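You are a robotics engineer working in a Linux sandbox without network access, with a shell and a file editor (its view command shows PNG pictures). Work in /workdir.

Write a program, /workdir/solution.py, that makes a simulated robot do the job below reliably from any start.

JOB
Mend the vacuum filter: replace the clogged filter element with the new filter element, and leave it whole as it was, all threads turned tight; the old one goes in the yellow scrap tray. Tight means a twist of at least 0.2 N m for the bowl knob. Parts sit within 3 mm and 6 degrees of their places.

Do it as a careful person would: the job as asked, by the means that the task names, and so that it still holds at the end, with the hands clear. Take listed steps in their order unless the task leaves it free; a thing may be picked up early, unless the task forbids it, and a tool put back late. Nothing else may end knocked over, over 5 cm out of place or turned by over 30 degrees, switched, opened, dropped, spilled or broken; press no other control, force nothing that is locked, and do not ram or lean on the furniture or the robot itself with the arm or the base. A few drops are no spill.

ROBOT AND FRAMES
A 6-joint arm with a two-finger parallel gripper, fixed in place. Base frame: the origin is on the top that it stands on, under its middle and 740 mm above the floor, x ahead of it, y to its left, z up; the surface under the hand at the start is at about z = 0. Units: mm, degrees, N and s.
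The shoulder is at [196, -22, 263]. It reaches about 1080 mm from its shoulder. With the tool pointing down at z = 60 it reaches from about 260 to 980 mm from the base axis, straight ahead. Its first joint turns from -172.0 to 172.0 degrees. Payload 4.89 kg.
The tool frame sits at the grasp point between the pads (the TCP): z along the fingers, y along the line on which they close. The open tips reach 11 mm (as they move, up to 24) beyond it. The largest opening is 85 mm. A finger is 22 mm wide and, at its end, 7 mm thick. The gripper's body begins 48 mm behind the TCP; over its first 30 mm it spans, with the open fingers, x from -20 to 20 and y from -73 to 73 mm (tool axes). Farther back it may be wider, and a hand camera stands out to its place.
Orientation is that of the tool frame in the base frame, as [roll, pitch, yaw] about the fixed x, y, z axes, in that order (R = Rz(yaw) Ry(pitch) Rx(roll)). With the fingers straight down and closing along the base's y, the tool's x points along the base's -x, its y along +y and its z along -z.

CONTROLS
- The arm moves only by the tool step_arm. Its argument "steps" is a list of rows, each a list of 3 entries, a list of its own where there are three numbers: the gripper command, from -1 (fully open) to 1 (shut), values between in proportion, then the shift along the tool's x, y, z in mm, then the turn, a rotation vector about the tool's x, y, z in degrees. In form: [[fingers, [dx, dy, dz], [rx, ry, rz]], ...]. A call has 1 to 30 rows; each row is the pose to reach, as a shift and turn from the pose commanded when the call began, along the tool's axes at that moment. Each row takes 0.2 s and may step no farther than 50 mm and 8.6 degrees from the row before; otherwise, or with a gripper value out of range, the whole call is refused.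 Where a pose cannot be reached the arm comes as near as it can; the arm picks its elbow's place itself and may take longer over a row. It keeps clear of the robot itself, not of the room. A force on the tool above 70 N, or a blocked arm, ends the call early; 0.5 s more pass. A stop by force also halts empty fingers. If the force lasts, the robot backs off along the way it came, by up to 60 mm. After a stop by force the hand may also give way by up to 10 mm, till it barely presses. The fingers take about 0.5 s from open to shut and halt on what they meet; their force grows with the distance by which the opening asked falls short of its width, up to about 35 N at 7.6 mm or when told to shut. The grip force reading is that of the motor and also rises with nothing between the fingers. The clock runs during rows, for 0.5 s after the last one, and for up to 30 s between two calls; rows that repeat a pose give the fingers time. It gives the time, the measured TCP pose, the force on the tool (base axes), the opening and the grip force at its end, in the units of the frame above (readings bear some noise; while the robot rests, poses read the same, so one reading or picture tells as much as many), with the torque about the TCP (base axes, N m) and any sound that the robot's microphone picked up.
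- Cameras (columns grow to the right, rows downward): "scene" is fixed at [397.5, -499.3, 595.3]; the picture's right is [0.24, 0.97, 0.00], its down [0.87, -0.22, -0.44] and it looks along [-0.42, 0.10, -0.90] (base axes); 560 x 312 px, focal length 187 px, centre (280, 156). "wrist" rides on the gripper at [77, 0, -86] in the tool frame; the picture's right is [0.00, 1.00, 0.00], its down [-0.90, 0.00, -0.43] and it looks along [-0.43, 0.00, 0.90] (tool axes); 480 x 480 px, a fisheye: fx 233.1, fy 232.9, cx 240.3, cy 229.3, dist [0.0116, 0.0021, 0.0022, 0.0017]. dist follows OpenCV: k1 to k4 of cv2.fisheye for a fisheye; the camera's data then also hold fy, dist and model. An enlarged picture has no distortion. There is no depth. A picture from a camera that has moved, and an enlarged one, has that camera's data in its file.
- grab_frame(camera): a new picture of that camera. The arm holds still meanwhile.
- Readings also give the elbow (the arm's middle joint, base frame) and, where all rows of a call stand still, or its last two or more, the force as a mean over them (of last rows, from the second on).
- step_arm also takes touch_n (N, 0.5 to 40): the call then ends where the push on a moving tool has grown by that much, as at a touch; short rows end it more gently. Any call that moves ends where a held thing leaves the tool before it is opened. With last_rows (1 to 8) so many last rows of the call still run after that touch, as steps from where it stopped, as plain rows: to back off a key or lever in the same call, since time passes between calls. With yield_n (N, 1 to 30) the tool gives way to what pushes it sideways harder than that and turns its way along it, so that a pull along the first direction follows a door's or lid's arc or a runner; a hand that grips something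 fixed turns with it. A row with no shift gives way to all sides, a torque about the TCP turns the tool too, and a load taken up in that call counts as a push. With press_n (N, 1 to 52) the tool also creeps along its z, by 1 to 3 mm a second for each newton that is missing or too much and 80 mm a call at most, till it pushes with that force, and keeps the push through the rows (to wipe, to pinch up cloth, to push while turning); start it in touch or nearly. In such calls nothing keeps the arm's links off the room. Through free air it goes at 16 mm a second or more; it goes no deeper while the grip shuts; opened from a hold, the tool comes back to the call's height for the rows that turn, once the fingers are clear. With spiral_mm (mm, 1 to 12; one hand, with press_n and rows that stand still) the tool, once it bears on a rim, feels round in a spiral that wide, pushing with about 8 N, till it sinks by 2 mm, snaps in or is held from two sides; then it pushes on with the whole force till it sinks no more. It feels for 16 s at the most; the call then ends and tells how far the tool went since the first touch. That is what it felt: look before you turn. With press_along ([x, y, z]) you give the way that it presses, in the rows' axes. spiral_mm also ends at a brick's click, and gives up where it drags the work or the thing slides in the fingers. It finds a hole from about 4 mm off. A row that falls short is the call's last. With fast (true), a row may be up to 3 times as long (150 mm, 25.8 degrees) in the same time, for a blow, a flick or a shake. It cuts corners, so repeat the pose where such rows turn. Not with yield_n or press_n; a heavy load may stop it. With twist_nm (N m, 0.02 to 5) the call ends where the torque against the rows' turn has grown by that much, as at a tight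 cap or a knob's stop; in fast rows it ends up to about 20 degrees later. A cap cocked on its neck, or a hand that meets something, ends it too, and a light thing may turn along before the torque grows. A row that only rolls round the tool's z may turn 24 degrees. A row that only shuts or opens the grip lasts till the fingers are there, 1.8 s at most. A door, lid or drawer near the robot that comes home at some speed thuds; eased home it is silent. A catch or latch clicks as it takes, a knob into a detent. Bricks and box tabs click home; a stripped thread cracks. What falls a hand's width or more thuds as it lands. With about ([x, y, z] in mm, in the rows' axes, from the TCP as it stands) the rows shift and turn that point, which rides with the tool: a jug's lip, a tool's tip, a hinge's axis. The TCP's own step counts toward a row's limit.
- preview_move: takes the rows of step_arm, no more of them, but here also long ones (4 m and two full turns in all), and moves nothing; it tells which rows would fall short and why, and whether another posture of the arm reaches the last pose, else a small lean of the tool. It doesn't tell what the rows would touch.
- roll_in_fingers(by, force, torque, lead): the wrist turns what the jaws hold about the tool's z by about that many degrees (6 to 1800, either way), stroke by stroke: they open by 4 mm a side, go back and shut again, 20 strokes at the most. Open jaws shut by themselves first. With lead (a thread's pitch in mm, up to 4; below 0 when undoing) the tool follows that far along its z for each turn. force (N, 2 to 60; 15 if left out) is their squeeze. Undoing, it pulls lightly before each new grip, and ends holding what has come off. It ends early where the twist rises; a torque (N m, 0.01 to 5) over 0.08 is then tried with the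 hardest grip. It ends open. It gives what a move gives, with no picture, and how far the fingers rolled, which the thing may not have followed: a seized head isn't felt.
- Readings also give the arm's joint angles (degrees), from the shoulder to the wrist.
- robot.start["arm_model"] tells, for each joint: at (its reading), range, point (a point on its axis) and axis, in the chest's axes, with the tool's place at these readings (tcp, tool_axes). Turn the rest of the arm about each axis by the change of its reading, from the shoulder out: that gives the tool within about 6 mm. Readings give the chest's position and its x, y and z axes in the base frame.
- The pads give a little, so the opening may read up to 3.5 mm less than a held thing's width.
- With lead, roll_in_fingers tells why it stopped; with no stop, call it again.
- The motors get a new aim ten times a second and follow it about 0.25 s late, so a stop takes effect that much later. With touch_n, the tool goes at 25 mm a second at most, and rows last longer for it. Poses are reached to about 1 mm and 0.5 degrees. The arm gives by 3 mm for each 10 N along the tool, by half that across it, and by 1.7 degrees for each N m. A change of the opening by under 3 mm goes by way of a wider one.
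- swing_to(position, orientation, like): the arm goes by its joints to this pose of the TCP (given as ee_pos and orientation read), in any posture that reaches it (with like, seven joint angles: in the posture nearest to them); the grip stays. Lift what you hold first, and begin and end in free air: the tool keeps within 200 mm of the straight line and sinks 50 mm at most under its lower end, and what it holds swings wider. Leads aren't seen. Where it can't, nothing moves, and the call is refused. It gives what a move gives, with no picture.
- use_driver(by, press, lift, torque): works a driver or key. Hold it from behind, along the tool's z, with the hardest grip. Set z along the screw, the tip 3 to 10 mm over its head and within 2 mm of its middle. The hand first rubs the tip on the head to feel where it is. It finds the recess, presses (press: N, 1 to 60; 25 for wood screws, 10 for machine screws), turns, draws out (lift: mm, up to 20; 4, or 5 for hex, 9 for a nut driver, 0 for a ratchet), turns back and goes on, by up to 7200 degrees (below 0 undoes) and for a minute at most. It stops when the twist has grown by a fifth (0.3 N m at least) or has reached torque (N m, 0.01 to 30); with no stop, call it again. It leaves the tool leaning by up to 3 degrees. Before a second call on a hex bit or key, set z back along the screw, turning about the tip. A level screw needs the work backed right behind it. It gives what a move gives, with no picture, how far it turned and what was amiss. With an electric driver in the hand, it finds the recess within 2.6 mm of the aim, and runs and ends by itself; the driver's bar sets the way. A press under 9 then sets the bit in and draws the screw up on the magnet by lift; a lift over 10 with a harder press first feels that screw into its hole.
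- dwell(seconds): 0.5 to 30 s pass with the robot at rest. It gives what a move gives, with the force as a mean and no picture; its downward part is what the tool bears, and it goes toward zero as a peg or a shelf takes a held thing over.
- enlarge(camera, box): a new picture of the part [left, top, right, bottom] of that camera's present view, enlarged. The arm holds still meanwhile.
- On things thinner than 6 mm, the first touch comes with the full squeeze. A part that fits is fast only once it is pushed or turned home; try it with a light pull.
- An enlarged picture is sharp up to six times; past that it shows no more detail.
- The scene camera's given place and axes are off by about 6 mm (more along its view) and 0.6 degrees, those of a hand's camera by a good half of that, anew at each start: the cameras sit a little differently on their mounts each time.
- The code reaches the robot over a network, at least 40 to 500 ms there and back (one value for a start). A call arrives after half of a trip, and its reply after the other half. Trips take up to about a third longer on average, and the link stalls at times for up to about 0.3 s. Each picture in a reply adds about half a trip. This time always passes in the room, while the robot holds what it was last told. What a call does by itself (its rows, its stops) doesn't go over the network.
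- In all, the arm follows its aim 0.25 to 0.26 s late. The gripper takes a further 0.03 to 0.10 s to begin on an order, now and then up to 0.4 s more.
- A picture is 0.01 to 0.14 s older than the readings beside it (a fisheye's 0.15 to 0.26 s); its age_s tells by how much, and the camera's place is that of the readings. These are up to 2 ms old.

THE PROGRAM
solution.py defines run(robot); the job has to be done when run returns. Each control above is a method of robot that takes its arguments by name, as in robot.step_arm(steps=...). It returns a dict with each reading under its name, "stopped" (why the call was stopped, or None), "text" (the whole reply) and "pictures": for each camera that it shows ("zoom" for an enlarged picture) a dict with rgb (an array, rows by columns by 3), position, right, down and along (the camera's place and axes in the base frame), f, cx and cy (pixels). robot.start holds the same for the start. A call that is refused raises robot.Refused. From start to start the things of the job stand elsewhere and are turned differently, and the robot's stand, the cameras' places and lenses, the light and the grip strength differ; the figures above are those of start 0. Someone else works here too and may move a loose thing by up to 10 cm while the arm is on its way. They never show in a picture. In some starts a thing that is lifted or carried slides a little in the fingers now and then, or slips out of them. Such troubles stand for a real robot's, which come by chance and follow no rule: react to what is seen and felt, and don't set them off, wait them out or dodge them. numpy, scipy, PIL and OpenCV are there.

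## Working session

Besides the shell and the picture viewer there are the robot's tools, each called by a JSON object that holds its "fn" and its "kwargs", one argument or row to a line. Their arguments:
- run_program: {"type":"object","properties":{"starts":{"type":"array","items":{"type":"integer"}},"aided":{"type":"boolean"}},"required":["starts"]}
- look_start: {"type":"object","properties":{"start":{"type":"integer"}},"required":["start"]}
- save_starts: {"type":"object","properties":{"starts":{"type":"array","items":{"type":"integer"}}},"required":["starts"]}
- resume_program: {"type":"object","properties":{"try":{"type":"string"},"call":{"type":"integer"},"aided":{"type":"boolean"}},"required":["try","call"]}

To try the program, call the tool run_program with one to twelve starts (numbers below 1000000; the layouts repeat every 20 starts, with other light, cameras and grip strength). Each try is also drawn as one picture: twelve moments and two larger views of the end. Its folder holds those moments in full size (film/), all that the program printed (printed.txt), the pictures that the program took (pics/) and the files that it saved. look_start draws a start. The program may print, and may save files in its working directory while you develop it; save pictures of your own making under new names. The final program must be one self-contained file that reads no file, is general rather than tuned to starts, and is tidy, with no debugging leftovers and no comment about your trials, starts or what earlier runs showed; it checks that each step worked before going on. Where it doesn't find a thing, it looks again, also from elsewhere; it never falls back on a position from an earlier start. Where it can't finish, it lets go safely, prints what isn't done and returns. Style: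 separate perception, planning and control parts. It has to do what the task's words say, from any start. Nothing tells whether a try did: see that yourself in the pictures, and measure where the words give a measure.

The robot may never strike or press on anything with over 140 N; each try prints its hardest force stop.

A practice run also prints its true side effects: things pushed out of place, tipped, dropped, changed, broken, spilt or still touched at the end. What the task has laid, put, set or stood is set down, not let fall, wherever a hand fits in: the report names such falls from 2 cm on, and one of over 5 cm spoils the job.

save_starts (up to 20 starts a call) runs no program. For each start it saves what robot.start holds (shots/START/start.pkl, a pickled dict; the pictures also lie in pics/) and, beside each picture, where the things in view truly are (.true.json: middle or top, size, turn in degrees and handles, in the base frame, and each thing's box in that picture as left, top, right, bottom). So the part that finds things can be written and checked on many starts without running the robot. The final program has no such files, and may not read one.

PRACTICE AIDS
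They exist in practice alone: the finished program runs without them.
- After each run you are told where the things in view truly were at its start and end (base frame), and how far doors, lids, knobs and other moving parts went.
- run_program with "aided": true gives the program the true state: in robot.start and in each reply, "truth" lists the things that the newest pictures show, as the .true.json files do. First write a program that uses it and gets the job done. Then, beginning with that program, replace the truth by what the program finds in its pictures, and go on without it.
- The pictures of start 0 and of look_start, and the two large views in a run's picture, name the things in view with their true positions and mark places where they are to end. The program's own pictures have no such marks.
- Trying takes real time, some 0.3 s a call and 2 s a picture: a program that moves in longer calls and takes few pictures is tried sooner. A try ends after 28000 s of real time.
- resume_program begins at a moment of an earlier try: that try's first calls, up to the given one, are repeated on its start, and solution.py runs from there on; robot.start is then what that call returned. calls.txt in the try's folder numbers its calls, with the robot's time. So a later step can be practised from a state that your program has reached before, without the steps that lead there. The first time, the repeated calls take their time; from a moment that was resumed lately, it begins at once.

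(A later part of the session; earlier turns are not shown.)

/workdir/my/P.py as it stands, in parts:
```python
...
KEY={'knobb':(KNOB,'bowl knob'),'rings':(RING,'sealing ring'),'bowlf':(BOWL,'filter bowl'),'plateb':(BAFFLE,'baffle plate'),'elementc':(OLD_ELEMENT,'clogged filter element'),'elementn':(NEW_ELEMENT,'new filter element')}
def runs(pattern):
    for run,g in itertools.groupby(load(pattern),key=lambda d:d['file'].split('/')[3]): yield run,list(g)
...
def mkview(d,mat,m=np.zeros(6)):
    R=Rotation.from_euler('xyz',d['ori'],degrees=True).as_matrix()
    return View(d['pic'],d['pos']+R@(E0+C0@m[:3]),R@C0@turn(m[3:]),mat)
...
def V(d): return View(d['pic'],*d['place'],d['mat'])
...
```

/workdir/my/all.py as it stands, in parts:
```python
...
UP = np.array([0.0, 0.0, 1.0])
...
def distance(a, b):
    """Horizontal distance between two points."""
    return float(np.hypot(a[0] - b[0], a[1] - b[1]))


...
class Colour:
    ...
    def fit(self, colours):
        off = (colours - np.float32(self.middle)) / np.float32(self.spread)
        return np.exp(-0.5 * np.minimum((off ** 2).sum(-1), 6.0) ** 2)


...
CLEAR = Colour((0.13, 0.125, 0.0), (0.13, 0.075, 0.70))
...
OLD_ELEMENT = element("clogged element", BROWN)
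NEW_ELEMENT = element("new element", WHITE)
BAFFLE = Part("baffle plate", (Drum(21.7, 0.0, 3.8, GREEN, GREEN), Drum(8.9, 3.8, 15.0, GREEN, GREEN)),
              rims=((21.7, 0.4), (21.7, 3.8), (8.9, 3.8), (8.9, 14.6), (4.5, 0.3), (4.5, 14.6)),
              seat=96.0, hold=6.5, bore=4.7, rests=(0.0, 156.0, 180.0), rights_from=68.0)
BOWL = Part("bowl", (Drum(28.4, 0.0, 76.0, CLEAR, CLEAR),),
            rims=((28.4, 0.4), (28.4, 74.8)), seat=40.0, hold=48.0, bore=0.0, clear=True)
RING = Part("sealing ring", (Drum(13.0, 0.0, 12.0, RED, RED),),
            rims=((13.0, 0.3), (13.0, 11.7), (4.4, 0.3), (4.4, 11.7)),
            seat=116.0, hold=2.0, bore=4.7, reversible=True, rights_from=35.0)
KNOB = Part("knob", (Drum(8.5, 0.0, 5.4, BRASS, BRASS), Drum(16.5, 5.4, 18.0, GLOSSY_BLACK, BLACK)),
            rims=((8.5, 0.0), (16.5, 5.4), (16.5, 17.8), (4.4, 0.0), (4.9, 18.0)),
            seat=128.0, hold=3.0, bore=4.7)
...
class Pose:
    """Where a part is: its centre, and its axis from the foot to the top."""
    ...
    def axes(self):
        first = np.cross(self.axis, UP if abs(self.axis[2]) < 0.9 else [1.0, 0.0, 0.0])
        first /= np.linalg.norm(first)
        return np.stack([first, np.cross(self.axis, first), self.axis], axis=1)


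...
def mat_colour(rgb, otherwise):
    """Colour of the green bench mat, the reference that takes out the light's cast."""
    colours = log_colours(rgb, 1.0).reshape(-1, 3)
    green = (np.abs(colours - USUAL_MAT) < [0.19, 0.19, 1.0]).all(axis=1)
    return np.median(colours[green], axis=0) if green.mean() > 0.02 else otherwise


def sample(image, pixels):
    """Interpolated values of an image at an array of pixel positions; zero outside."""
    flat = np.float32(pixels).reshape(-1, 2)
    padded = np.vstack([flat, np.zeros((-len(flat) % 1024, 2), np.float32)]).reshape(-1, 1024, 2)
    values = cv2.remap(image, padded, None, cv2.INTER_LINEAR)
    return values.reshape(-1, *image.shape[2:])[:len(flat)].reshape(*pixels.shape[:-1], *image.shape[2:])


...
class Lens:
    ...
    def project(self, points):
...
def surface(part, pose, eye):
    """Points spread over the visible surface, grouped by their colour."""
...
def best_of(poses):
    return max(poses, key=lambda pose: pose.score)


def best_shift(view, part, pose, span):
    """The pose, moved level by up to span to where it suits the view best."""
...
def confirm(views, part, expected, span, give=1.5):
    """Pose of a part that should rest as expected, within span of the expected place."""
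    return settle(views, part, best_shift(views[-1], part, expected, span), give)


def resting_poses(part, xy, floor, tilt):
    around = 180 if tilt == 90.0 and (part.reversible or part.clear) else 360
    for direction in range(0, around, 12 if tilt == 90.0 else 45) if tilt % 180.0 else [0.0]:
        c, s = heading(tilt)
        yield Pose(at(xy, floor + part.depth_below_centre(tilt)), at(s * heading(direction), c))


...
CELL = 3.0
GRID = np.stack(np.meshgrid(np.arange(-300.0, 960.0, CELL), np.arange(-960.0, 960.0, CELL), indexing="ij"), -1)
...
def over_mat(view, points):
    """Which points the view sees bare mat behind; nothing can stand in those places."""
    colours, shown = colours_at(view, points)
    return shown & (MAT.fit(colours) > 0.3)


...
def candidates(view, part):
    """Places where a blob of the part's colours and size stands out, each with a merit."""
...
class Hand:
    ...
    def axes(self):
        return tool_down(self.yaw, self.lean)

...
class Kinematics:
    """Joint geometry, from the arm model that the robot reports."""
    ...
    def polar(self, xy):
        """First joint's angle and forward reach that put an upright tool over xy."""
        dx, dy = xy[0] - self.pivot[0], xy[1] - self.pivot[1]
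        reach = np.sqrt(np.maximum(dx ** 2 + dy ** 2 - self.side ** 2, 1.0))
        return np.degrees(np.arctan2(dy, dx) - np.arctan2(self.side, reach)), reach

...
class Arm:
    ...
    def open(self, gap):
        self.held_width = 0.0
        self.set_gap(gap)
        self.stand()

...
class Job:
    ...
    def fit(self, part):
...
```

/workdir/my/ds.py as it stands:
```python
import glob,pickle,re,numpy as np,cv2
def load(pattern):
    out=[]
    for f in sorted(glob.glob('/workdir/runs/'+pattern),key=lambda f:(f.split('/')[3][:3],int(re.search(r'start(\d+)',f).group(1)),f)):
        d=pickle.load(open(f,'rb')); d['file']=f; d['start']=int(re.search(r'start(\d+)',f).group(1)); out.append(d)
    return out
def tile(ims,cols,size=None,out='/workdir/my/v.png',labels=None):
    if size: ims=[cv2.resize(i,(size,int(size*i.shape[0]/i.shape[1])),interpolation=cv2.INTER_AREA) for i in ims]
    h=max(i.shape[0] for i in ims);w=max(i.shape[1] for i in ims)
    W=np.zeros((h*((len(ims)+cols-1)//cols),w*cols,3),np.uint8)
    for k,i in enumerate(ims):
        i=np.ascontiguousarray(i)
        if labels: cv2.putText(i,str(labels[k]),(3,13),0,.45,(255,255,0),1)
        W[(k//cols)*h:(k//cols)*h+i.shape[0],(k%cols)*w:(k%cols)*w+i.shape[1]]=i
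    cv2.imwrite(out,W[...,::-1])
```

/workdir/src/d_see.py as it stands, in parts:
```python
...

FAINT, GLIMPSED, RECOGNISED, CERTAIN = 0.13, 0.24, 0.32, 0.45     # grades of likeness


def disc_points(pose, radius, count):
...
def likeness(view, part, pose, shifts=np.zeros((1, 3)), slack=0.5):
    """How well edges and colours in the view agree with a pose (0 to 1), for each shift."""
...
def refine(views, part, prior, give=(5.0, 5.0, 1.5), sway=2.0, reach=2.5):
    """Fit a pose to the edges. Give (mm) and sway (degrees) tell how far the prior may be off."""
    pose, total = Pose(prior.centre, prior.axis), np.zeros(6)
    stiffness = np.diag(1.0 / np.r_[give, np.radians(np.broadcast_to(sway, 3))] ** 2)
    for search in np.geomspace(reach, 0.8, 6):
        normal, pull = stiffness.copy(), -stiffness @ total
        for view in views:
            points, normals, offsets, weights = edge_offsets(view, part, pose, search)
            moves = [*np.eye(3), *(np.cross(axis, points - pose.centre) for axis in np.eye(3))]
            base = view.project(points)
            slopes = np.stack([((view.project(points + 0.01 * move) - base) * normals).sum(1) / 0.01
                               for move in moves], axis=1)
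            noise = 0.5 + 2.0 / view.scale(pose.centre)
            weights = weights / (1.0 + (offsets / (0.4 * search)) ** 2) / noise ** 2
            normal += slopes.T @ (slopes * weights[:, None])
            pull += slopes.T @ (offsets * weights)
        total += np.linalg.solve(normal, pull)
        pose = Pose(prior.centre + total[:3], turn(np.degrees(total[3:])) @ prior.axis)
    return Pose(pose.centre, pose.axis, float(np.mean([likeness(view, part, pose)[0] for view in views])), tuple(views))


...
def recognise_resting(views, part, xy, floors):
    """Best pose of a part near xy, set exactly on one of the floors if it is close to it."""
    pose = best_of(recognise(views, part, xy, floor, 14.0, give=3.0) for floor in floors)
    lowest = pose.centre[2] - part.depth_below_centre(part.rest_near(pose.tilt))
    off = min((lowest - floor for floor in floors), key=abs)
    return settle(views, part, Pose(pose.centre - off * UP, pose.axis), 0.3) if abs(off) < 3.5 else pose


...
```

View /workdir/my/v.png

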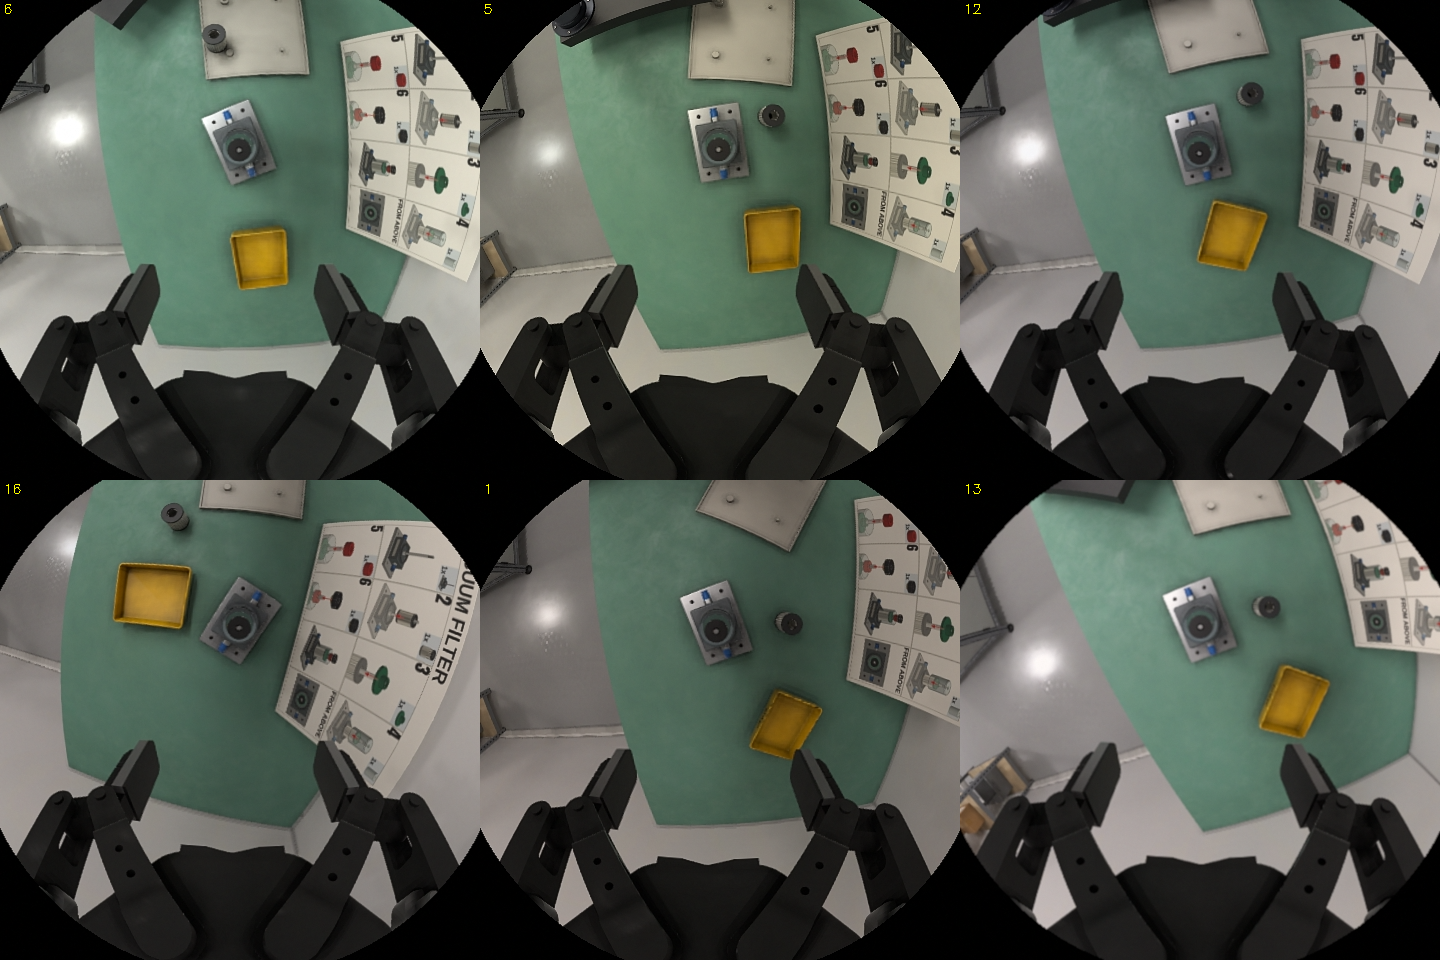

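```bash
cd /workdir && cat > my/t.py <<'E'
from P import *
for run,g in runs('01[678]_start*/d*.pkl'):
    ds=[d for d in g if d['tag'] in('search_new',) and d['cam']=='wrist'][:3]
    for d in ds:
        v=V(d); t=np.array(d['truth']['new filter element']['centre']); h=np.array(d['truth']['filter head']['centre'])
        C=sorted(candidates(v,NEW_ELEMENT),key=lambda c:-c[0])
        r=[(i,round(float(m),2),round(distance(xy,t))) for i,(m,xy) in enumerate(C) if distance(xy,t)<30]
        col=sample(v.colours,v.project(np.array([[t[0]+13,t[1],t[2]+28],[t[0]-13,t[1],t[2]+28]])))
        print(run,d['file'][-22:-15],t,len(C),r,col.mean(0), 'top',[round(float(m),2) for m,_ in C[:4]])
E
cd my && python3 t.py
```

```text
016_start0 t0/d016 [ 359. -425.   28.] 42 [(0, 0.92, 4)] [ 0.27  0.12 -0.8 ] top [0.92, 0.71, 0.7, 0.65]
016_start2 t2/d016 [367. -43.  34.] 58 [(12, 0.42, 7)] [ 0.29  0.12 -0.7 ] top [0.69, 0.61, 0.58, 0.57]
017_start2 t2/d016 [367. -43.  34.] 52 [(11, 0.47, 10)] [ 0.29  0.15 -0.69] top [0.68, 0.62, 0.61, 0.57]
017_start7 t7/d016 [  83. -351.   28.] 43 [(0, 0.97, 6)] [ 0.28  0.14 -0.06] top [0.97, 0.69, 0.65, 0.64]
017_start11 11/d028 [ 277. -444.   28.] 42 [(0, 0.96, 5)] [ 0.28  0.12 -0.74] top [0.96, 0.66, 0.66, 0.57]
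017_start18 18/d016 [ 494. -312.   28.] 69 [(0, 1.05, 3)] [ 0.28  0.13 -0.63] top [1.05, 0.75, 0.61, 0.61]
018_start1 t1/d016 [525. 240.  28.] 53 [(0, 1.05, 3)] [ 0.29  0.13 -0.91] top [1.05, 0.67, 0.67, 0.65]
018_start3 t3/d016 [ 113. -323.   28.] 40 [(0, 0.83, 5)] [ 0.27  0.12 -0.22] top [0.83, 0.72, 0.71, 0.67]
018_start4 t4/d016 [ 188. -310.   34.] 45 [(2, 0.6, 6)] [ 0.29  0.14 -0.5 ] top [0.67, 0.6, 0.6, 0.6]
018_start5 t5/d016 [ 220. -441.   28.] 44 [(0, 0.84, 2)] [ 0.28  0.13 -0.7 ] top [0.84, 0.66, 0.6, 0.6]
018_start6 t6/d016 [ 299. -124.   34.] 54 [(8, 0.48, 2)] [ 0.29  0.15 -0.35] top [0.69, 0.65, 0.64, 0.59]
018_start6 t6/d038 [ 299. -124.   34.] 81 [(3, 0.53, 13)] [ 0.29  0.14 -0.27] top [0.64, 0.64, 0.54, 0.53]
018_start6 t6/d057 [ 299. -124.   34.] 89 [(4, 0.55, 13)] [ 0.3   0.14 -0.26] top [0.66, 0.65, 0.63, 0.55]
018_start8 t8/d016 [  48. -423.   28.] 48 [(0, 1.02, 4)] [ 0.29  0.12 -0.38] top [1.02, 0.78, 0.62, 0.59]
018_start9 t9/d016 [ 146. -492.   28.] 55 [(0, 1.1, 2)] [ 0.3   0.15 -0.47] top [1.1, 0.69, 0.68, 0.61]
018_start10 10/d016 [ 231. -284.   34.] 47 [(12, 0.35, 2)] [ 0.29  0.14 -0.42] top [0.7, 0.69, 0.57, 0.53]
018_start10 10/d038 [ 231. -284.   34.] 66 [(4, 0.49, 14)] [ 0.28  0.14 -0.35] top [0.62, 0.6, 0.55, 0.5]
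018_start12 12/d016 [ 218. -439.   28.] 41 [(0, 0.86, 4)] [ 0.29  0.13 -0.76] top [0.86, 0.65, 0.62, 0.62]
018_start13 13/d016 [ 460. -295.   28.] 50 [(0, 1.1, 3)] [ 0.29  0.14 -0.75] top [1.1, 0.69, 0.67, 0.65]
018_start15 15/d016 [ 229. -244.   34.] 40 [(18, 0.3, 3)] [ 0.29  0.13 -0.62] top [0.7, 0.69, 0.68, 0.65]
018_start15 15/d038 [ 229. -244.   34.] 79 [(6, 0.5, 20)] [ 0.3   0.13 -0.67] top [0.65, 0.64, 0.63, 0.62]
018_start16 16/d016 [222. 349.  28.] 40 [(1, 0.73, 4)] [ 0.29  0.13 -0.17] top [0.77, 0.73, 0.63, 0.56]
```

```bash
cd /workdir && ls shots/6 shots/6/pics; cat > my/t.py <<'E'
from P import *
import pickle,json
for s in range(20):
    st=pickle.load(open(f'/workdir/shots/{s}/start.pkl','rb')); k=Kinematics(st)
    T={}
    for f in glob.glob(f'/workdir/runs/01[1278]_start{s}/d*.pkl')[:60]: T.update(pickle.load(open(f,'rb'))['truth']) if False else None
    fs=sorted(glob.glob(f'/workdir/runs/01[12678]_start{s}/d0[01]*.pkl'))
    if not fs: print(s,'none'); continue
    T=pickle.load(open(fs[-1],'rb'))['truth']
    print(s,k.pivot,round(k.side),*[f"{n.split()[0][:4]}{n.split()[-1][:4]} {np.round(k.polar(T[n]['centre']))}" for n in('filter head','new filter element','scrap tray','filter parts tray','filter leaflet') if n in T])
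print(T['filter leaflet'],T['filter parts tray'])
E
cd my && python3 t.py
```

```text
shots/6:
pics
start.pkl

shots/6/pics:
000_scene.json
000_scene.png
000_scene.true.json
000_wrist.json
000_wrist.png
000_wrist.true.json
0 [60.   0.1] 134 filthead [-85. 466.] newelem [-70. 502.] scratray [-83. 732.] filttray [-68. 256.] filtleaf [-61. 746.]
1 [59.9  0.2] 134 filthead [ -4. 455.] newelem [ 12. 506.] scratray [  9. 725.] filttray [ 23. 248.] filtleaf [ 40. 621.]
2 [60.2  0.2] 134 filthead [-53. 448.] newelem [-34. 279.] scratray [-39. 685.] filttray [-35. 220.] filtleaf [-12. 639.]
3 [60.  -0.1] 134 filthead [-85. 546.] newelem [-105.  299.] scratray [-82. 762.] filttray [-71. 285.] filtleaf [-58. 704.]
4 [60.2 -0.1] 134 filthead [-102.  458.] newelem [-91. 307.] scratray [-94. 686.] filttray [-86. 237.] filtleaf [-58. 530.]
5 [60.1  0.1] 134 filthead [-99. 464.] newelem [-87. 450.] scratray [-90. 704.] filttray [-88. 261.] filtleaf [-64. 603.]
6 [60.1 -0.1] 134 filthead [-47. 458.] newelem [-57. 233.] scratray [-43. 727.] filttray [-40. 228.] filtleaf [-12. 609.]
7 [59.9  0.1] 134 filthead [-90. 519.] newelem [-109.  325.] scratray [-82. 756.] filttray [-74. 288.] filtleaf [-53. 573.]
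8 [60.1 -0.1] 134 filthead [-91. 515.] newelem [-110.  401.] scratray [-89. 709.] filttray [-95. 241.] filtleaf [-69. 685.]
9 [59.9  0.1] 134 filthead [-80. 486.] newelem [-96. 481.] scratray [-85. 735.] filttray [-69. 241.] filtleaf [-60. 749.]
10 [60.  0.] 134 filthead [-82. 551.] newelem [-83. 303.] scratray [-87. 758.] filttray [-84. 250.] filtleaf [-61. 632.]
11 [60.   0.1] 134 filthead [-99. 510.] newelem [-80. 476.] scratray [-88. 716.] filttray [-78. 293.] filtleaf [-59. 643.]
12 [59.8 -0.1] 134 filthead [-99. 510.] newelem [-87. 447.] scratray [-94. 721.] filttray [-96. 239.] filtleaf [-67. 638.]
13 [60.  0.] 134 filthead [-67. 459.] newelem [-52. 479.] scratray [-50. 701.] filttray [-52. 193.] filtleaf [-18. 546.]
14 [60.   0.1] 134 filthead [-86. 507.] newelem [-104.  261.] scratray [-89. 691.] filttray [-88. 279.] filtleaf [-65. 770.]
15 [60.  -0.1] 134 filthead [-93. 514.] newelem [-82. 265.] scratray [-87. 728.] filttray [-77. 265.] filtleaf [-59. 664.]
16 [60.1 -0.1] 134 filthead [ 63. 599.] newelem [ 45. 361.] scratray [ 44. 520.] filttray [ 70. 280.] filtleaf [ 82. 690.]
17 [60.1  0.1] 134 filthead [-95. 494.] newelem [-75. 566.] scratray [-91. 710.] filttray [-79. 283.] filtleaf [-62. 676.]
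18 [59.9 -0.1] 134 filthead [-42. 374.] newelem [-50. 517.] scratray [-90. 287.] filttray [-32. 684.] filtleaf [-69. 641.]
19 [60.2  0. ] 134 filthead [-95. 521.] newelem [-89. 409.] scratray [-94. 734.] filttray [-84. 271.] filtleaf [-62. 611.]
{'name': 'filter leaflet', 'centre': [468.0, -474.0, 133.0], 'size': [420.0, 193.0, 265.0], 'yaw': -90.0, 'tilt': 0, 'foot_top_z': [0.0, 265.0]} {'name': 'filter parts tray', 'centre': [224.0, -254.0, 10.0], 'size': [220.0, 200.0, 20.0], 'yaw': -90.0, 'tilt': 0, 'foot_top_z': [0.0, 20.0]}
```

```bash
cd /workdir && ls runs | tr '\n' ' '; ls runs/014_start*/ | head -40 | tr '\n' ' '; sed -n 1,15p my/dev.py >/dev/null; python3 - <<'E'
import pickle,glob
f=sorted(glob.glob('/workdir/runs/014_start*/d*.pkl'))
import collections,re
print(collections.Counter(re.sub(r'.*/d\d+_','',x) for x in f))
d=pickle.load(open(f[20],'rb')); print(d.keys(), d['tag'], d['cam'])
E
```

```text
002_start1 003_start0 004_start0 005_start0 006_start0 007_start0 007_start11 009_start0 009_start11 010_start0 011_start0 011_start1 011_start10 011_start11 011_start2 011_start24 011_start3 011_start5 011_start6 011_start7 011_start8 011_start9 012_start12 012_start13 012_start14 012_start17 012_start18 012_start19 012_start35 012_start36 013_start0 013_start2 013_start7 014_start1 014_start5 014_start6 014_start9 015_start1 016_start0 016_start2 017_start11 017_start18 017_start2 017_start7 018_start1 018_start10 018_start12 018_start13 018_start15 018_start16 018_start3 018_start4 018_start5 018_start6 018_start8 018_start9 runs/014_start1/: calls.txt d002_survey0.pkl d004_survey1.pkl d006_cal0.pkl d008_cal1.pkl d011_cal2.pkl d013_cal3.pkl d017_h0_knobb.pkl d022_off_knob.pkl d029_far_knobb.pkl d030_farz_knobb.pkl d032_mid_knobb.pkl d034_mid_knobb.pkl d037_near_knobb.pkl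 d051_far_knobb.pkl d052_farz_knobb.pkl d054_mid_knobb.pkl d056_mid_knobb.pkl d059_near_knobb.pkl d073_far_knobb.pkl d074_farz_knobb.pkl d076_mid_knobb.pkl d078_mid_knobb.pkl d081_near_knobb.pkl d085_s_rings.pkl d089_h0_rings.pkl d092_h1_rings.pkl d097_far_rings.pkl d098_farz_rings.pkl d100_mid_rings.pkl d102_mid_rings.pkl d105_near_rings.pkl d119_far_rings.pkl d120_farz_rings.pkl d124_s_bowlf.pkl d128_h0_bowlf.pkl d131_h1_bowlf.pkl d136_far_bowlf.pkl d137_farz_bowlf.pkl Counter({'mid_elementn.pkl': 24, 'mid_bowlf.pkl': 20, 'mid_elementc.pkl': 20, 'mid_knobb.pkl': 18, 'mid_rings.pkl': 14, 'mid_plateb.pkl': 14, 'far_elementn.pkl': 12, 'farz_elementn.pkl': 12, 'near_elementn.pkl': 12, 'far_bowlf.pkl': 11, 'farz_bowlf.pkl': 11, 'far_knobb.pkl': 10, 'farz_knobb.pkl': 10, 'far_elementc.pkl': 10, 'farz_elementc.pkl': 10, 'far_rings.pkl': 9, 'near_bowlf.pkl': 9, 'near_elementc.pkl': 9, 'near_knobb.pkl': 8, 'farz_rings.pkl': 8, 'far_plateb.pkl': 8, 'near_rings.pkl': 7, 'farz_plateb.pkl': 7, 'near_plateb.pkl': 6, 'over_elementn.pkl': 5, 'close_elementn.pkl': 5, 'h0_elementn.pkl': 5, 'h1_elementn.pkl': 5, 'survey0.pkl': 4, 'survey1.pkl': 4, 'cal0.pkl': 4, 'cal1.pkl': 4, 'cal2.pkl': 4, 'cal3.pkl': 4, 'h0_knobb.pkl': 4, 'off_knob.pkl': 4, 's_rings.pkl': 4, 'h0_rings.pkl': 4, 'h1_rings.pkl': 4, 's_bowlf.pkl': 4, 'h0_bowlf.pkl': 4, 'h1_bowlf.pkl': 4, 's_plateb.pkl': 4, 'h0_plateb.pkl': 4, 'h1_plateb.pkl': 4, 's_elementc.pkl': 4, 'h0_elementc.pkl': 4, 'h1_elementc.pkl': 3, 'h2_elementn.pkl': 1, 'after_elementn.pkl': 1})
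dict_keys(['pic', 'cam', 'truth', 'now', 'tag', 'pos', 'ori', 'gap']) mid_knobb zoom
```

```bash
cd /workdir && cat > my/t.py <<'E'
from P import *
def bare_cells(view):
    bare = over_mat(view, np.dstack([GRID, np.zeros(GRID.shape[:2])]))
    bare = ndimage.binary_opening(ndimage.binary_closing(bare), iterations=3)
    labels,_=ndimage.label(bare)
    return bare & (np.bincount(labels.ravel())[labels]*CELL**2>10000)
def bench_cells(view):
    far = ndimage.distance_transform_edt(~bare_cells(view))*CELL>140
    return ndimage.distance_transform_edt(~far)*CELL>140
def cell(xy): return tuple(np.clip(np.round((xy[:2]-GRID[0,0])/CELL).astype(int),0,np.array(GRID.shape[:2])-1))
def rank(v,part,t,name):
    t0=time.time()
    B=bench_cells(v)
    C=[c for c in candidates(v,part) if B[cell(c[1])]]
    S=[]
    for m,xy in C:
        best=best_of(best_shift(v,part,p,14.) for tilt in part.rests if tilt<=90 or not(part.reversible or part.clear) for p in list(resting_poses(part,xy,3.,tilt))[::2])
        S.append((m,best.score,distance(xy,t)<35))
    S=np.array(S); 
    def r(x):
        o=np.argsort(-x); h=np.flatnonzero(S[o,2]); return (int(h[0]),round(float(x[o][h[0]]),2),round(float(max(x[S[:,2]==0],default=0)),2)) if len(h) else None
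    print(name,part.name[:8],len(C),r(S[:,0]),r(S[:,1]),r(S[:,0]*S[:,1]),f'{time.time()-t0:.1f}')
    return B
ims=[]
for d in load('01[78]_start*/d*search_new.pkl'):
    if d['cam']!='wrist' or int(d['file'].split('/')[-1][1:4])>60: continue
    v=V(d); B=rank(v,NEW_ELEMENT,np.array(d['truth']['new filter element']['centre']),d['file'][14:31])
    if d['start'] in(6,16,18,2,1,15) and len(ims)<8:
        im=v.rgb.copy(); e=B&~ndimage.binary_erosion(B)
        for u,w in v.project(np.c_[GRID[e],np.zeros(e.sum())]).astype(int): cv2.circle(im,(u,w),1,(255,0,0),-1)
        ims.append(im)
tile(ims,4,360)
for run,g in runs('014_start*/d*.pkl'):
    mat=mat_colour(g[0]['pic']['rgb'])
    for d in g:
        if d['tag'].startswith('far_'):
            part,name=KEY[d['tag'][4:]]
            t=np.array(d['truth'][name]['centre'])
            if name in d['now'] and t[2]>-10: rank(mkview(d,mat),part,t,d['file'][14:31]+str(d['truth'][name]['tilt']))
E
cd my && python3 t.py
```

```text
017_start2/d016_s new elem 17 (10, 0.47, 0.68) (0, 0.54, 0.44) (0, 0.26, 0.23) 1.5
017_start7/d016_s new elem 19 (0, 0.97, 0.69) (1, 0.36, 0.54) (0, 0.35, 0.23) 1.3
017_start11/d028_ new elem 17 (0, 0.96, 0.66) (0, 0.47, 0.46) (0, 0.46, 0.21) 1.1
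017_start18/d016_ new elem 20 (0, 1.05, 0.75) (0, 0.51, 0.46) (0, 0.53, 0.24) 1.2
018_start1/d016_s new elem 15 (0, 1.05, 0.67) (0, 0.51, 0.49) (0, 0.54, 0.21) 1.0
018_start3/d016_s new elem 17 (0, 0.83, 0.72) (1, 0.43, 0.5) (0, 0.36, 0.2) 1.1
018_start4/d016_s new elem 27 (2, 0.6, 0.67) (0, 0.53, 0.48) (0, 0.31, 0.21) 1.5
018_start5/d016_s new elem 25 (0, 0.84, 0.66) (0, 0.52, 0.33) (0, 0.44, 0.19) 1.4
018_start6/d016_s new elem 20 (8, 0.48, 0.69) (0, 0.47, 0.47) (0, 0.22, 0.19) 1.2
018_start6/d038_s new elem 18 (3, 0.53, 0.64) (0, 0.49, 0.27) (0, 0.26, 0.18) 1.2
018_start6/d057_s new elem 23 (4, 0.55, 0.66) (1, 0.47, 0.48) (0, 0.26, 0.23) 1.5
018_start8/d016_s new elem 24 (0, 1.02, 0.78) (0, 0.5, 0.47) (0, 0.51, 0.18) 1.4
018_start9/d016_s new elem 22 (0, 1.1, 0.69) (1, 0.45, 0.47) (0, 0.49, 0.2) 1.3
018_start10/d016_ new elem 14 None None None 0.9
018_start10/d038_ new elem 22 (4, 0.49, 0.62) (0, 0.52, 0.36) (0, 0.26, 0.17) 1.5
018_start12/d016_ new elem 23 (0, 0.86, 0.65) (0, 0.5, 0.34) (0, 0.43, 0.21) 1.5
018_start13/d016_ new elem 18 (0, 1.1, 0.69) (0, 0.5, 0.49) (0, 0.55, 0.21) 1.3
018_start15/d016_ new elem 16 None None None 1.2
018_start15/d038_ new elem 20 (6, 0.5, 0.65) (0, 0.4, 0.36) (0, 0.2, 0.19) 1.2
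018_start16/d016_ new elem 17 (1, 0.73, 0.77) (1, 0.43, 0.49) (0, 0.32, 0.18) 1.2Traceback (most recent call last):
  File "/workdir/my/t.py", line 34, in <module>
    mat=mat_colour(g[0]['pic']['rgb'])
TypeError: mat_colour() missing 1 required positional argument: 'otherwise'
```

View /workdir/my/v.png

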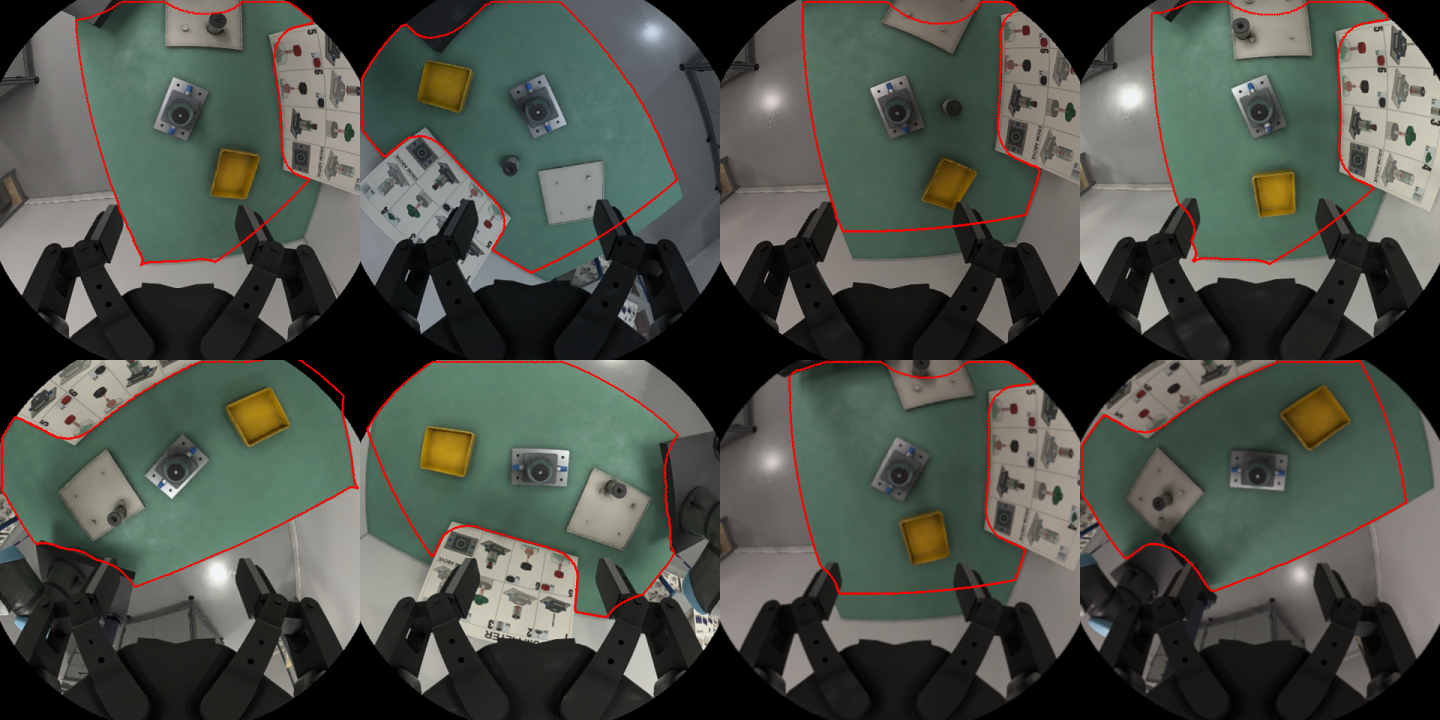

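```bash
cd /workdir/my && sed -i "s/mat=mat_colour(g\[0\]\['pic'\]\['rgb'\])/mat=mat_colour(g[0]['pic']['rgb'],USUAL_MAT)/; s/^for d in load('01\[78\]_start\*/for d in load('none01[78]_start*/; s/^tile(ims,4,360)//" t.py && python3 t.py | awk '{print substr($1,5,7) substr($1,18), $0}' | cut -d' ' -f1,3-
```

```text
start1/180 knob 21 (1, 0.9, 0.94) (0, 0.46, 0.4) (0, 0.41, 0.38) 2.2
start1/180 knob 28 (1, 0.78, 1.01) (1, 0.45, 0.45) (1, 0.35, 0.37) 2.9
start1/90 knob 15 (2, 0.66, 1.08) (6, 0.26, 0.46) (3, 0.17, 0.45) 1.7
start1/0 sealing  1 (0, 1.08, 0.0) (0, 0.8, 0.0) (0, 0.86, 0.0) 0.3
start1/180 sealing  1 (0, 0.73, 0.0) (0, 0.64, 0.0) (0, 0.47, 0.0) 0.3
start1/0 bowl 6 (0, 0.64, 0.35) (0, 0.43, 0.14) (0, 0.28, 0.04) 0.5
start1/90 bowl 4 (0, 0.71, 0.27) (0, 0.35, 0.13) (0, 0.25, 0.03) 0.4
start1/100 bowl 7 (0, 0.85, 0.22) (0, 0.44, 0.14) (0, 0.37, 0.03) 0.5
start1/90 clogged  18 (1, 1.02, 1.05) (0, 0.48, 0.33) (0, 0.49, 0.35) 1.2
start1/90 clogged  8 (1, 0.82, 1.09) (0, 0.44, 0.4) (1, 0.36, 0.43) 0.7
start1/90 clogged  7 (1, 0.86, 1.09) (0, 0.46, 0.38) (1, 0.39, 0.41) 0.7
start1/0 new elem 31 (0, 0.96, 0.58) (0, 0.54, 0.37) (0, 0.52, 0.16) 2.0
start1/90 new elem 31 (0, 1.05, 0.59) (0, 0.47, 0.37) (0, 0.49, 0.15) 1.8
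start1/90 new elem 30 (0, 0.98, 0.57) (0, 0.43, 0.36) (0, 0.42, 0.15) 1.8
start5/180 knob 28 (4, 0.51, 0.89) (2, 0.38, 0.44) (3, 0.19, 0.39) 3.1
start5/0 knob 19 (2, 0.65, 0.77) (0, 0.6, 0.43) (0, 0.39, 0.3) 2.2
start5/0 sealing  1 (0, 0.89, 0.0) (0, 0.75, 0.0) (0, 0.66, 0.0) 0.3
start5/90 bowl 6 (0, 0.9, 0.27) (0, 0.47, 0.15) (0, 0.42, 0.04) 0.5
start5/90 bowl 5 (0, 0.91, 0.24) (0, 0.44, 0.2) (0, 0.4, 0.05) 0.5
start5/0 baffle p 1 (0, 0.84, 0.0) (0, 0.58, 0.0) (0, 0.48, 0.0) 0.3
start5/90 clogged  13 (0, 0.98, 0.76) (0, 0.42, 0.37) (0, 0.41, 0.28) 1.0
start5/90 clogged  15 (0, 0.97, 0.84) (0, 0.63, 0.41) (0, 0.61, 0.34) 1.1
start5/90 clogged  18 (0, 0.9, 0.83) (0, 0.56, 0.42) (0, 0.5, 0.35) 1.2
start5/0 new elem 30 (0, 0.86, 0.64) (0, 0.53, 0.32) (0, 0.46, 0.16) 1.8
start5/0 new elem 28 (0, 0.7, 0.57) (0, 0.47, 0.44) (0, 0.33, 0.21) 1.8
start5/90 new elem 30 (0, 0.76, 0.57) (0, 0.57, 0.44) (0, 0.43, 0.21) 1.8
start6/180 knob 21 (0, 0.97, 0.75) (1, 0.46, 0.46) (0, 0.44, 0.21) 2.3
start6/0 knob 21 (0, 1.17, 0.67) (0, 0.56, 0.43) (0, 0.65, 0.23) 2.3
start6/0 knob 20 (0, 1.09, 0.75) (0, 0.56, 0.45) (0, 0.61, 0.21) 2.5
start6/0 sealing  1 (0, 1.14, 0.0) (0, 0.72, 0.0) (0, 0.82, 0.0) 0.3
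start6/0 sealing  1 (0, 1.15, 0.0) (0, 0.65, 0.0) (0, 0.75, 0.0) 0.4
start6/0 bowl 6 (0, 0.82, 0.34) (0, 0.47, 0.17) (0, 0.39, 0.04) 0.5
start6/90 bowl 3 (0, 0.94, 0.26) (0, 0.48, 0.12) (0, 0.45, 0.03) 0.4
start6/90 bowl 7 (0, 0.83, 0.35) (0, 0.31, 0.19) (0, 0.25, 0.05) 0.6
start6/0 baffle p 1 (0, 1.02, 0.0) (0, 0.5, 0.0) (0, 0.51, 0.0) 0.4
start6/180 baffle p 1 (0, 0.93, 0.0) (0, 0.58, 0.0) (0, 0.54, 0.0) 0.3
start6/156 baffle p 1 (0, 1.01, 0.0) (0, 0.71, 0.0) (0, 0.72, 0.0) 0.4
start6/90 clogged  12 (0, 1.16, 0.66) (0, 0.6, 0.32) (0, 0.69, 0.16) 1.0
start6/90 clogged  11 (0, 1.0, 0.82) (0, 0.42, 0.21) (0, 0.42, 0.12) 0.9
start6/90 clogged  12 (0, 1.15, 0.81) (0, 0.61, 0.34) (0, 0.71, 0.17) 0.9
start6/0 new elem 18 (1, 0.66, 0.84) (0, 0.52, 0.4) (0, 0.34, 0.19) 1.2
start6/90 new elem 21 (1, 0.69, 0.79) (0, 0.52, 0.36) (0, 0.36, 0.2) 1.4
start6/90 new elem 25 (1, 0.68, 0.8) (0, 0.53, 0.32) (0, 0.36, 0.17) 1.6
start9/180 knob 24 (0, 1.06, 0.69) (2, 0.41, 0.44) (0, 0.43, 0.2) 3.1
start9/180 knob 21 (1, 0.7, 1.13) (2, 0.43, 0.45) (1, 0.3, 0.44) 3.1
start9/0 sealing  1 (0, 1.01, 0.0) (0, 0.66, 0.0) (0, 0.67, 0.0) 0.3
start9/180 sealing  1 (0, 0.87, 0.0) (0, 0.74, 0.0) (0, 0.64, 0.0) 0.4
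start9/180 sealing  1 (0, 0.86, 0.0) (0, 0.7, 0.0) (0, 0.6, 0.0) 0.3
start9/0 bowl 2 (0, 0.78, 0.28) (0, 0.5, 0.16) (0, 0.39, 0.04) 0.3
start9/90 bowl 2 (0, 0.79, 0.21) (0, 0.41, 0.11) (0, 0.32, 0.02) 0.3
start9/90 bowl 5 (0, 0.76, 0.31) (0, 0.46, 0.15) (0, 0.35, 0.04) 0.5
start9/0 baffle p 1 (0, 0.93, 0.0) (0, 0.64, 0.0) (0, 0.6, 0.0) 0.4
start9/180 baffle p 1 (0, 0.99, 0.0) (0, 0.67, 0.0) (0, 0.66, 0.0) 0.4
start9/19 baffle p 1 (0, 0.64, 0.0) (0, 0.5, 0.0) (0, 0.32, 0.0) 0.4
start9/0 clogged  17 None None None 1.8
start9/0 new elem 27 (0, 1.12, 0.71) (0, 0.5, 0.36) (0, 0.56, 0.22) 1.8
start9/90 new elem 29 (0, 1.19, 0.71) (0, 0.58, 0.35) (0, 0.69, 0.21) 2.8
start9/90 new elem 28 (0, 1.14, 0.68) (0, 0.55, 0.33) (0, 0.62, 0.2) 2.8
```

```bash
cd /workdir && grep -h "rose to" runs/018_start1/log.txt | cut -c150-500; cat > my/t.py <<'E'
from P import *
ims=[];lab=[]
for pat in('018_start1/d*inspect_bowl.pkl','018_start15/d*inspect_bowl.pkl'):
    for d in load(pat)[:4]:
        v=V(d); t=np.array(d['truth']['filter bowl']['centre']); p=confirm([v],BOWL,Pose(t,UP),4.,0.3)
        s=surface(BOWL,p,v.eye)[CLEAR]; c=sample(v.colours,v.project(s))
        print(d['file'][14:36],round(p.score,2),np.median(c,0),c.std(0),CLEAR.fit(c).mean())
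        ims.append(v.rgb); lab.append(d['file'][18:36])
tile(ims,4,360,labels=lab)
E
cd my && python3 t.py
```

```text
.04] Tz0.02 gap48.8 j7 48.0 fingers rolled: 311.0 | strokes: 4 | stopped: the twist at the wrist rose to the torque asked for
018_start1/d084_inspec 0.54 [ 0.11  0.09 -0.04] [0.05 0.03 0.07] 0.8572428
018_start1/d086_inspec 0.44 [ 0.07  0.08 -0.08] [0.04 0.03 0.1 ] 0.7678819
018_start1/d096_inspec 0.54 [0.1  0.09 0.01] [0.05 0.03 0.07] 0.8524622
018_start1/d098_inspec 0.44 [ 0.07  0.09 -0.08] [0.04 0.03 0.1 ] 0.7492183
018_start15/d119_inspe 0.54 [ 0.12  0.09 -0.15] [0.04 0.03 0.07] 0.88402885
018_start15/d121_inspe 0.45 [ 0.06  0.08 -0.17] [0.04 0.03 0.1 ] 0.73247576
018_start15/d131_inspe 0.5 [ 0.07  0.09 -0.03] [0.05 0.03 0.07] 0.84738094
018_start15/d133_inspe 0.41 [ 0.09  0.09 -0.07] [0.04 0.03 0.11] 0.84821635
```

View /workdir/my/v.png

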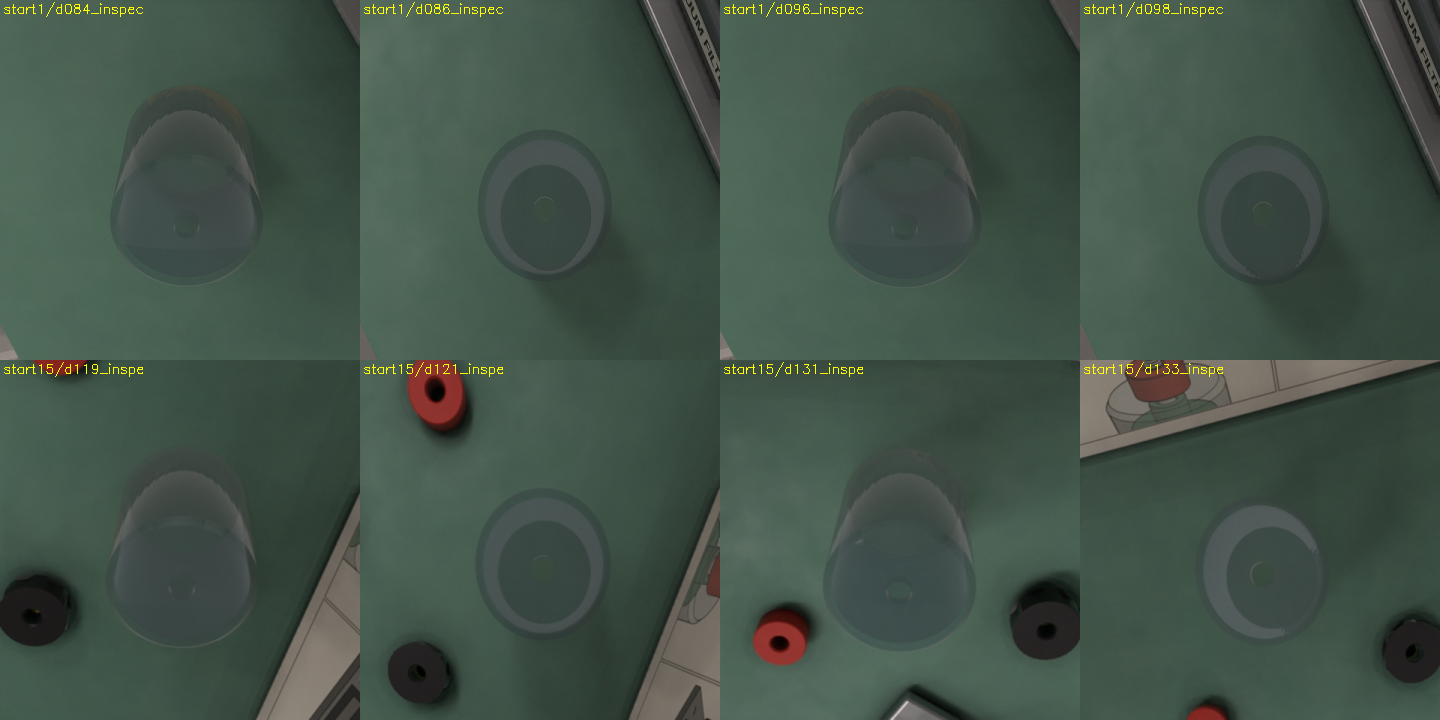

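```bash
cd /workdir && python3 - <<'E'
import re
def sub(f,a,b,n=1):
    s=open(f).read(); assert s.count(a)>=1,(f,a); open(f,'w').write(s.replace(a,b) if n==0 else s.replace(a,b,n))
sub('src/d_see.py','''    return Pose(pose.centre, pose.axis, float(np.mean([likeness(view, part, pose)[0] for view in views])), tuple(views))
''','''    scores = [likeness(view, part, pose, VIEW_ERRORS).max() for view in views]
    return Pose(pose.centre, pose.axis, float(np.mean(scores)), tuple(views))
''')
sub('src/d_see.py','''# grades of likeness
''','''# grades of likeness
VIEW_ERRORS = 0.7 * np.array([(x, y, 0.0) for x, y in product(range(-2, 3), repeat=2) if abs(x * y) < 4])
''')
E
cat > my/t.py <<'E'
from P import *
import collections
NAME={'knob':(KNOB,'bowl knob'),'sealing':(RING,'sealing ring'),'bowl':(BOWL,'filter bowl'),'baffle':(BAFFLE,'baffle plate'),'clogged':(OLD_ELEMENT,'clogged filter element'),'new':(NEW_ELEMENT,'new filter element')}
R=collections.defaultdict(list)
for run,g in runs('01[678]_start*/d*_inspect_*.pkl'):
    for a,b in list(zip(g[::2],g[1::2]))[:40]:
        if a['tag']!=b['tag']: continue
        part,name=NAME[a['tag'].split('_')[1]]; vs=[V(a),V(b)]
        t=np.array(b['truth'][name]['centre'])
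        # aim point
        v=vs[1]; ray=v.axes[:,2]; xy=v.eye+ray*(part.height/2-v.eye[2])/ray[2]
        true=distance(xy,t)<30
        if true: p=confirm(vs,part,Pose(t,UP),6.,.3)
        else: p=recognise_resting(vs,part,xy,[0.,6.])
        old=np.mean([likeness(v,part,p)[0] for v in vs])
        R[part.name,true].append((old,p.score))
for k,r in sorted(R.items()): r=np.array(r); print(k,len(r),'old',np.percentile(r[:,0],[0,10,50,100]),'new',np.percentile(r[:,1],[0,10,50,100]))
E
cd my && time python3 t.py
```

```text
('baffle plate', False) 31 old [0. 0. 0. 0.] new [0. 0. 0. 0.]
('bowl', False) 33 old [0.   0.   0.   0.02] new [0.   0.   0.   0.02]
('clogged element', False) 15 old [0.   0.   0.   0.02] new [0.   0.   0.   0.02]
('knob', False) 31 old [0. 0. 0. 0.] new [0. 0. 0. 0.]
('new element', False) 85 old [0.   0.   0.   0.18] new [0.   0.   0.   0.18]
('sealing ring', False) 31 old [0. 0. 0. 0.] new [0. 0. 0. 0.]
real	3m28.829s
user	3m25.364s
sys	0m3.452s
```

```bash
cd /workdir/my && sed -i 's|ray=v.axes\[:,2\];|ray=v.axes@np.r_[(v.size/2-v.middle)/v.focal,1];|' t.py && time python3 t.py
```

```text
('baffle plate', False) 1 old [0.01 0.01 0.01 0.01] new [0.01 0.01 0.01 0.01]
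('baffle plate', True) 30 old [0.58 0.66 0.71 0.74] new [0.69 0.7  0.71 0.74]
('bowl', True) 33 old [0.24 0.35 0.41 0.53] new [0.27 0.37 0.44 0.55]
('clogged element', True) 15 old [0.67 0.69 0.73 0.76] new [0.69 0.69 0.74 0.77]
('knob', True) 31 old [0.53 0.64 0.69 0.73] new [0.64 0.66 0.69 0.73]
('new element', False) 53 old [0.01 0.06 0.18 0.31] new [0.01 0.06 0.19 0.33]
('new element', True) 32 old [0.57 0.6  0.65 0.71] new [0.61 0.62 0.66 0.71]
('sealing ring', True) 31 old [0.73 0.84 0.89 0.91] new [0.88 0.88 0.89 0.91]
real	1m53.285s
user	1m48.285s
sys	0m5.019s
```

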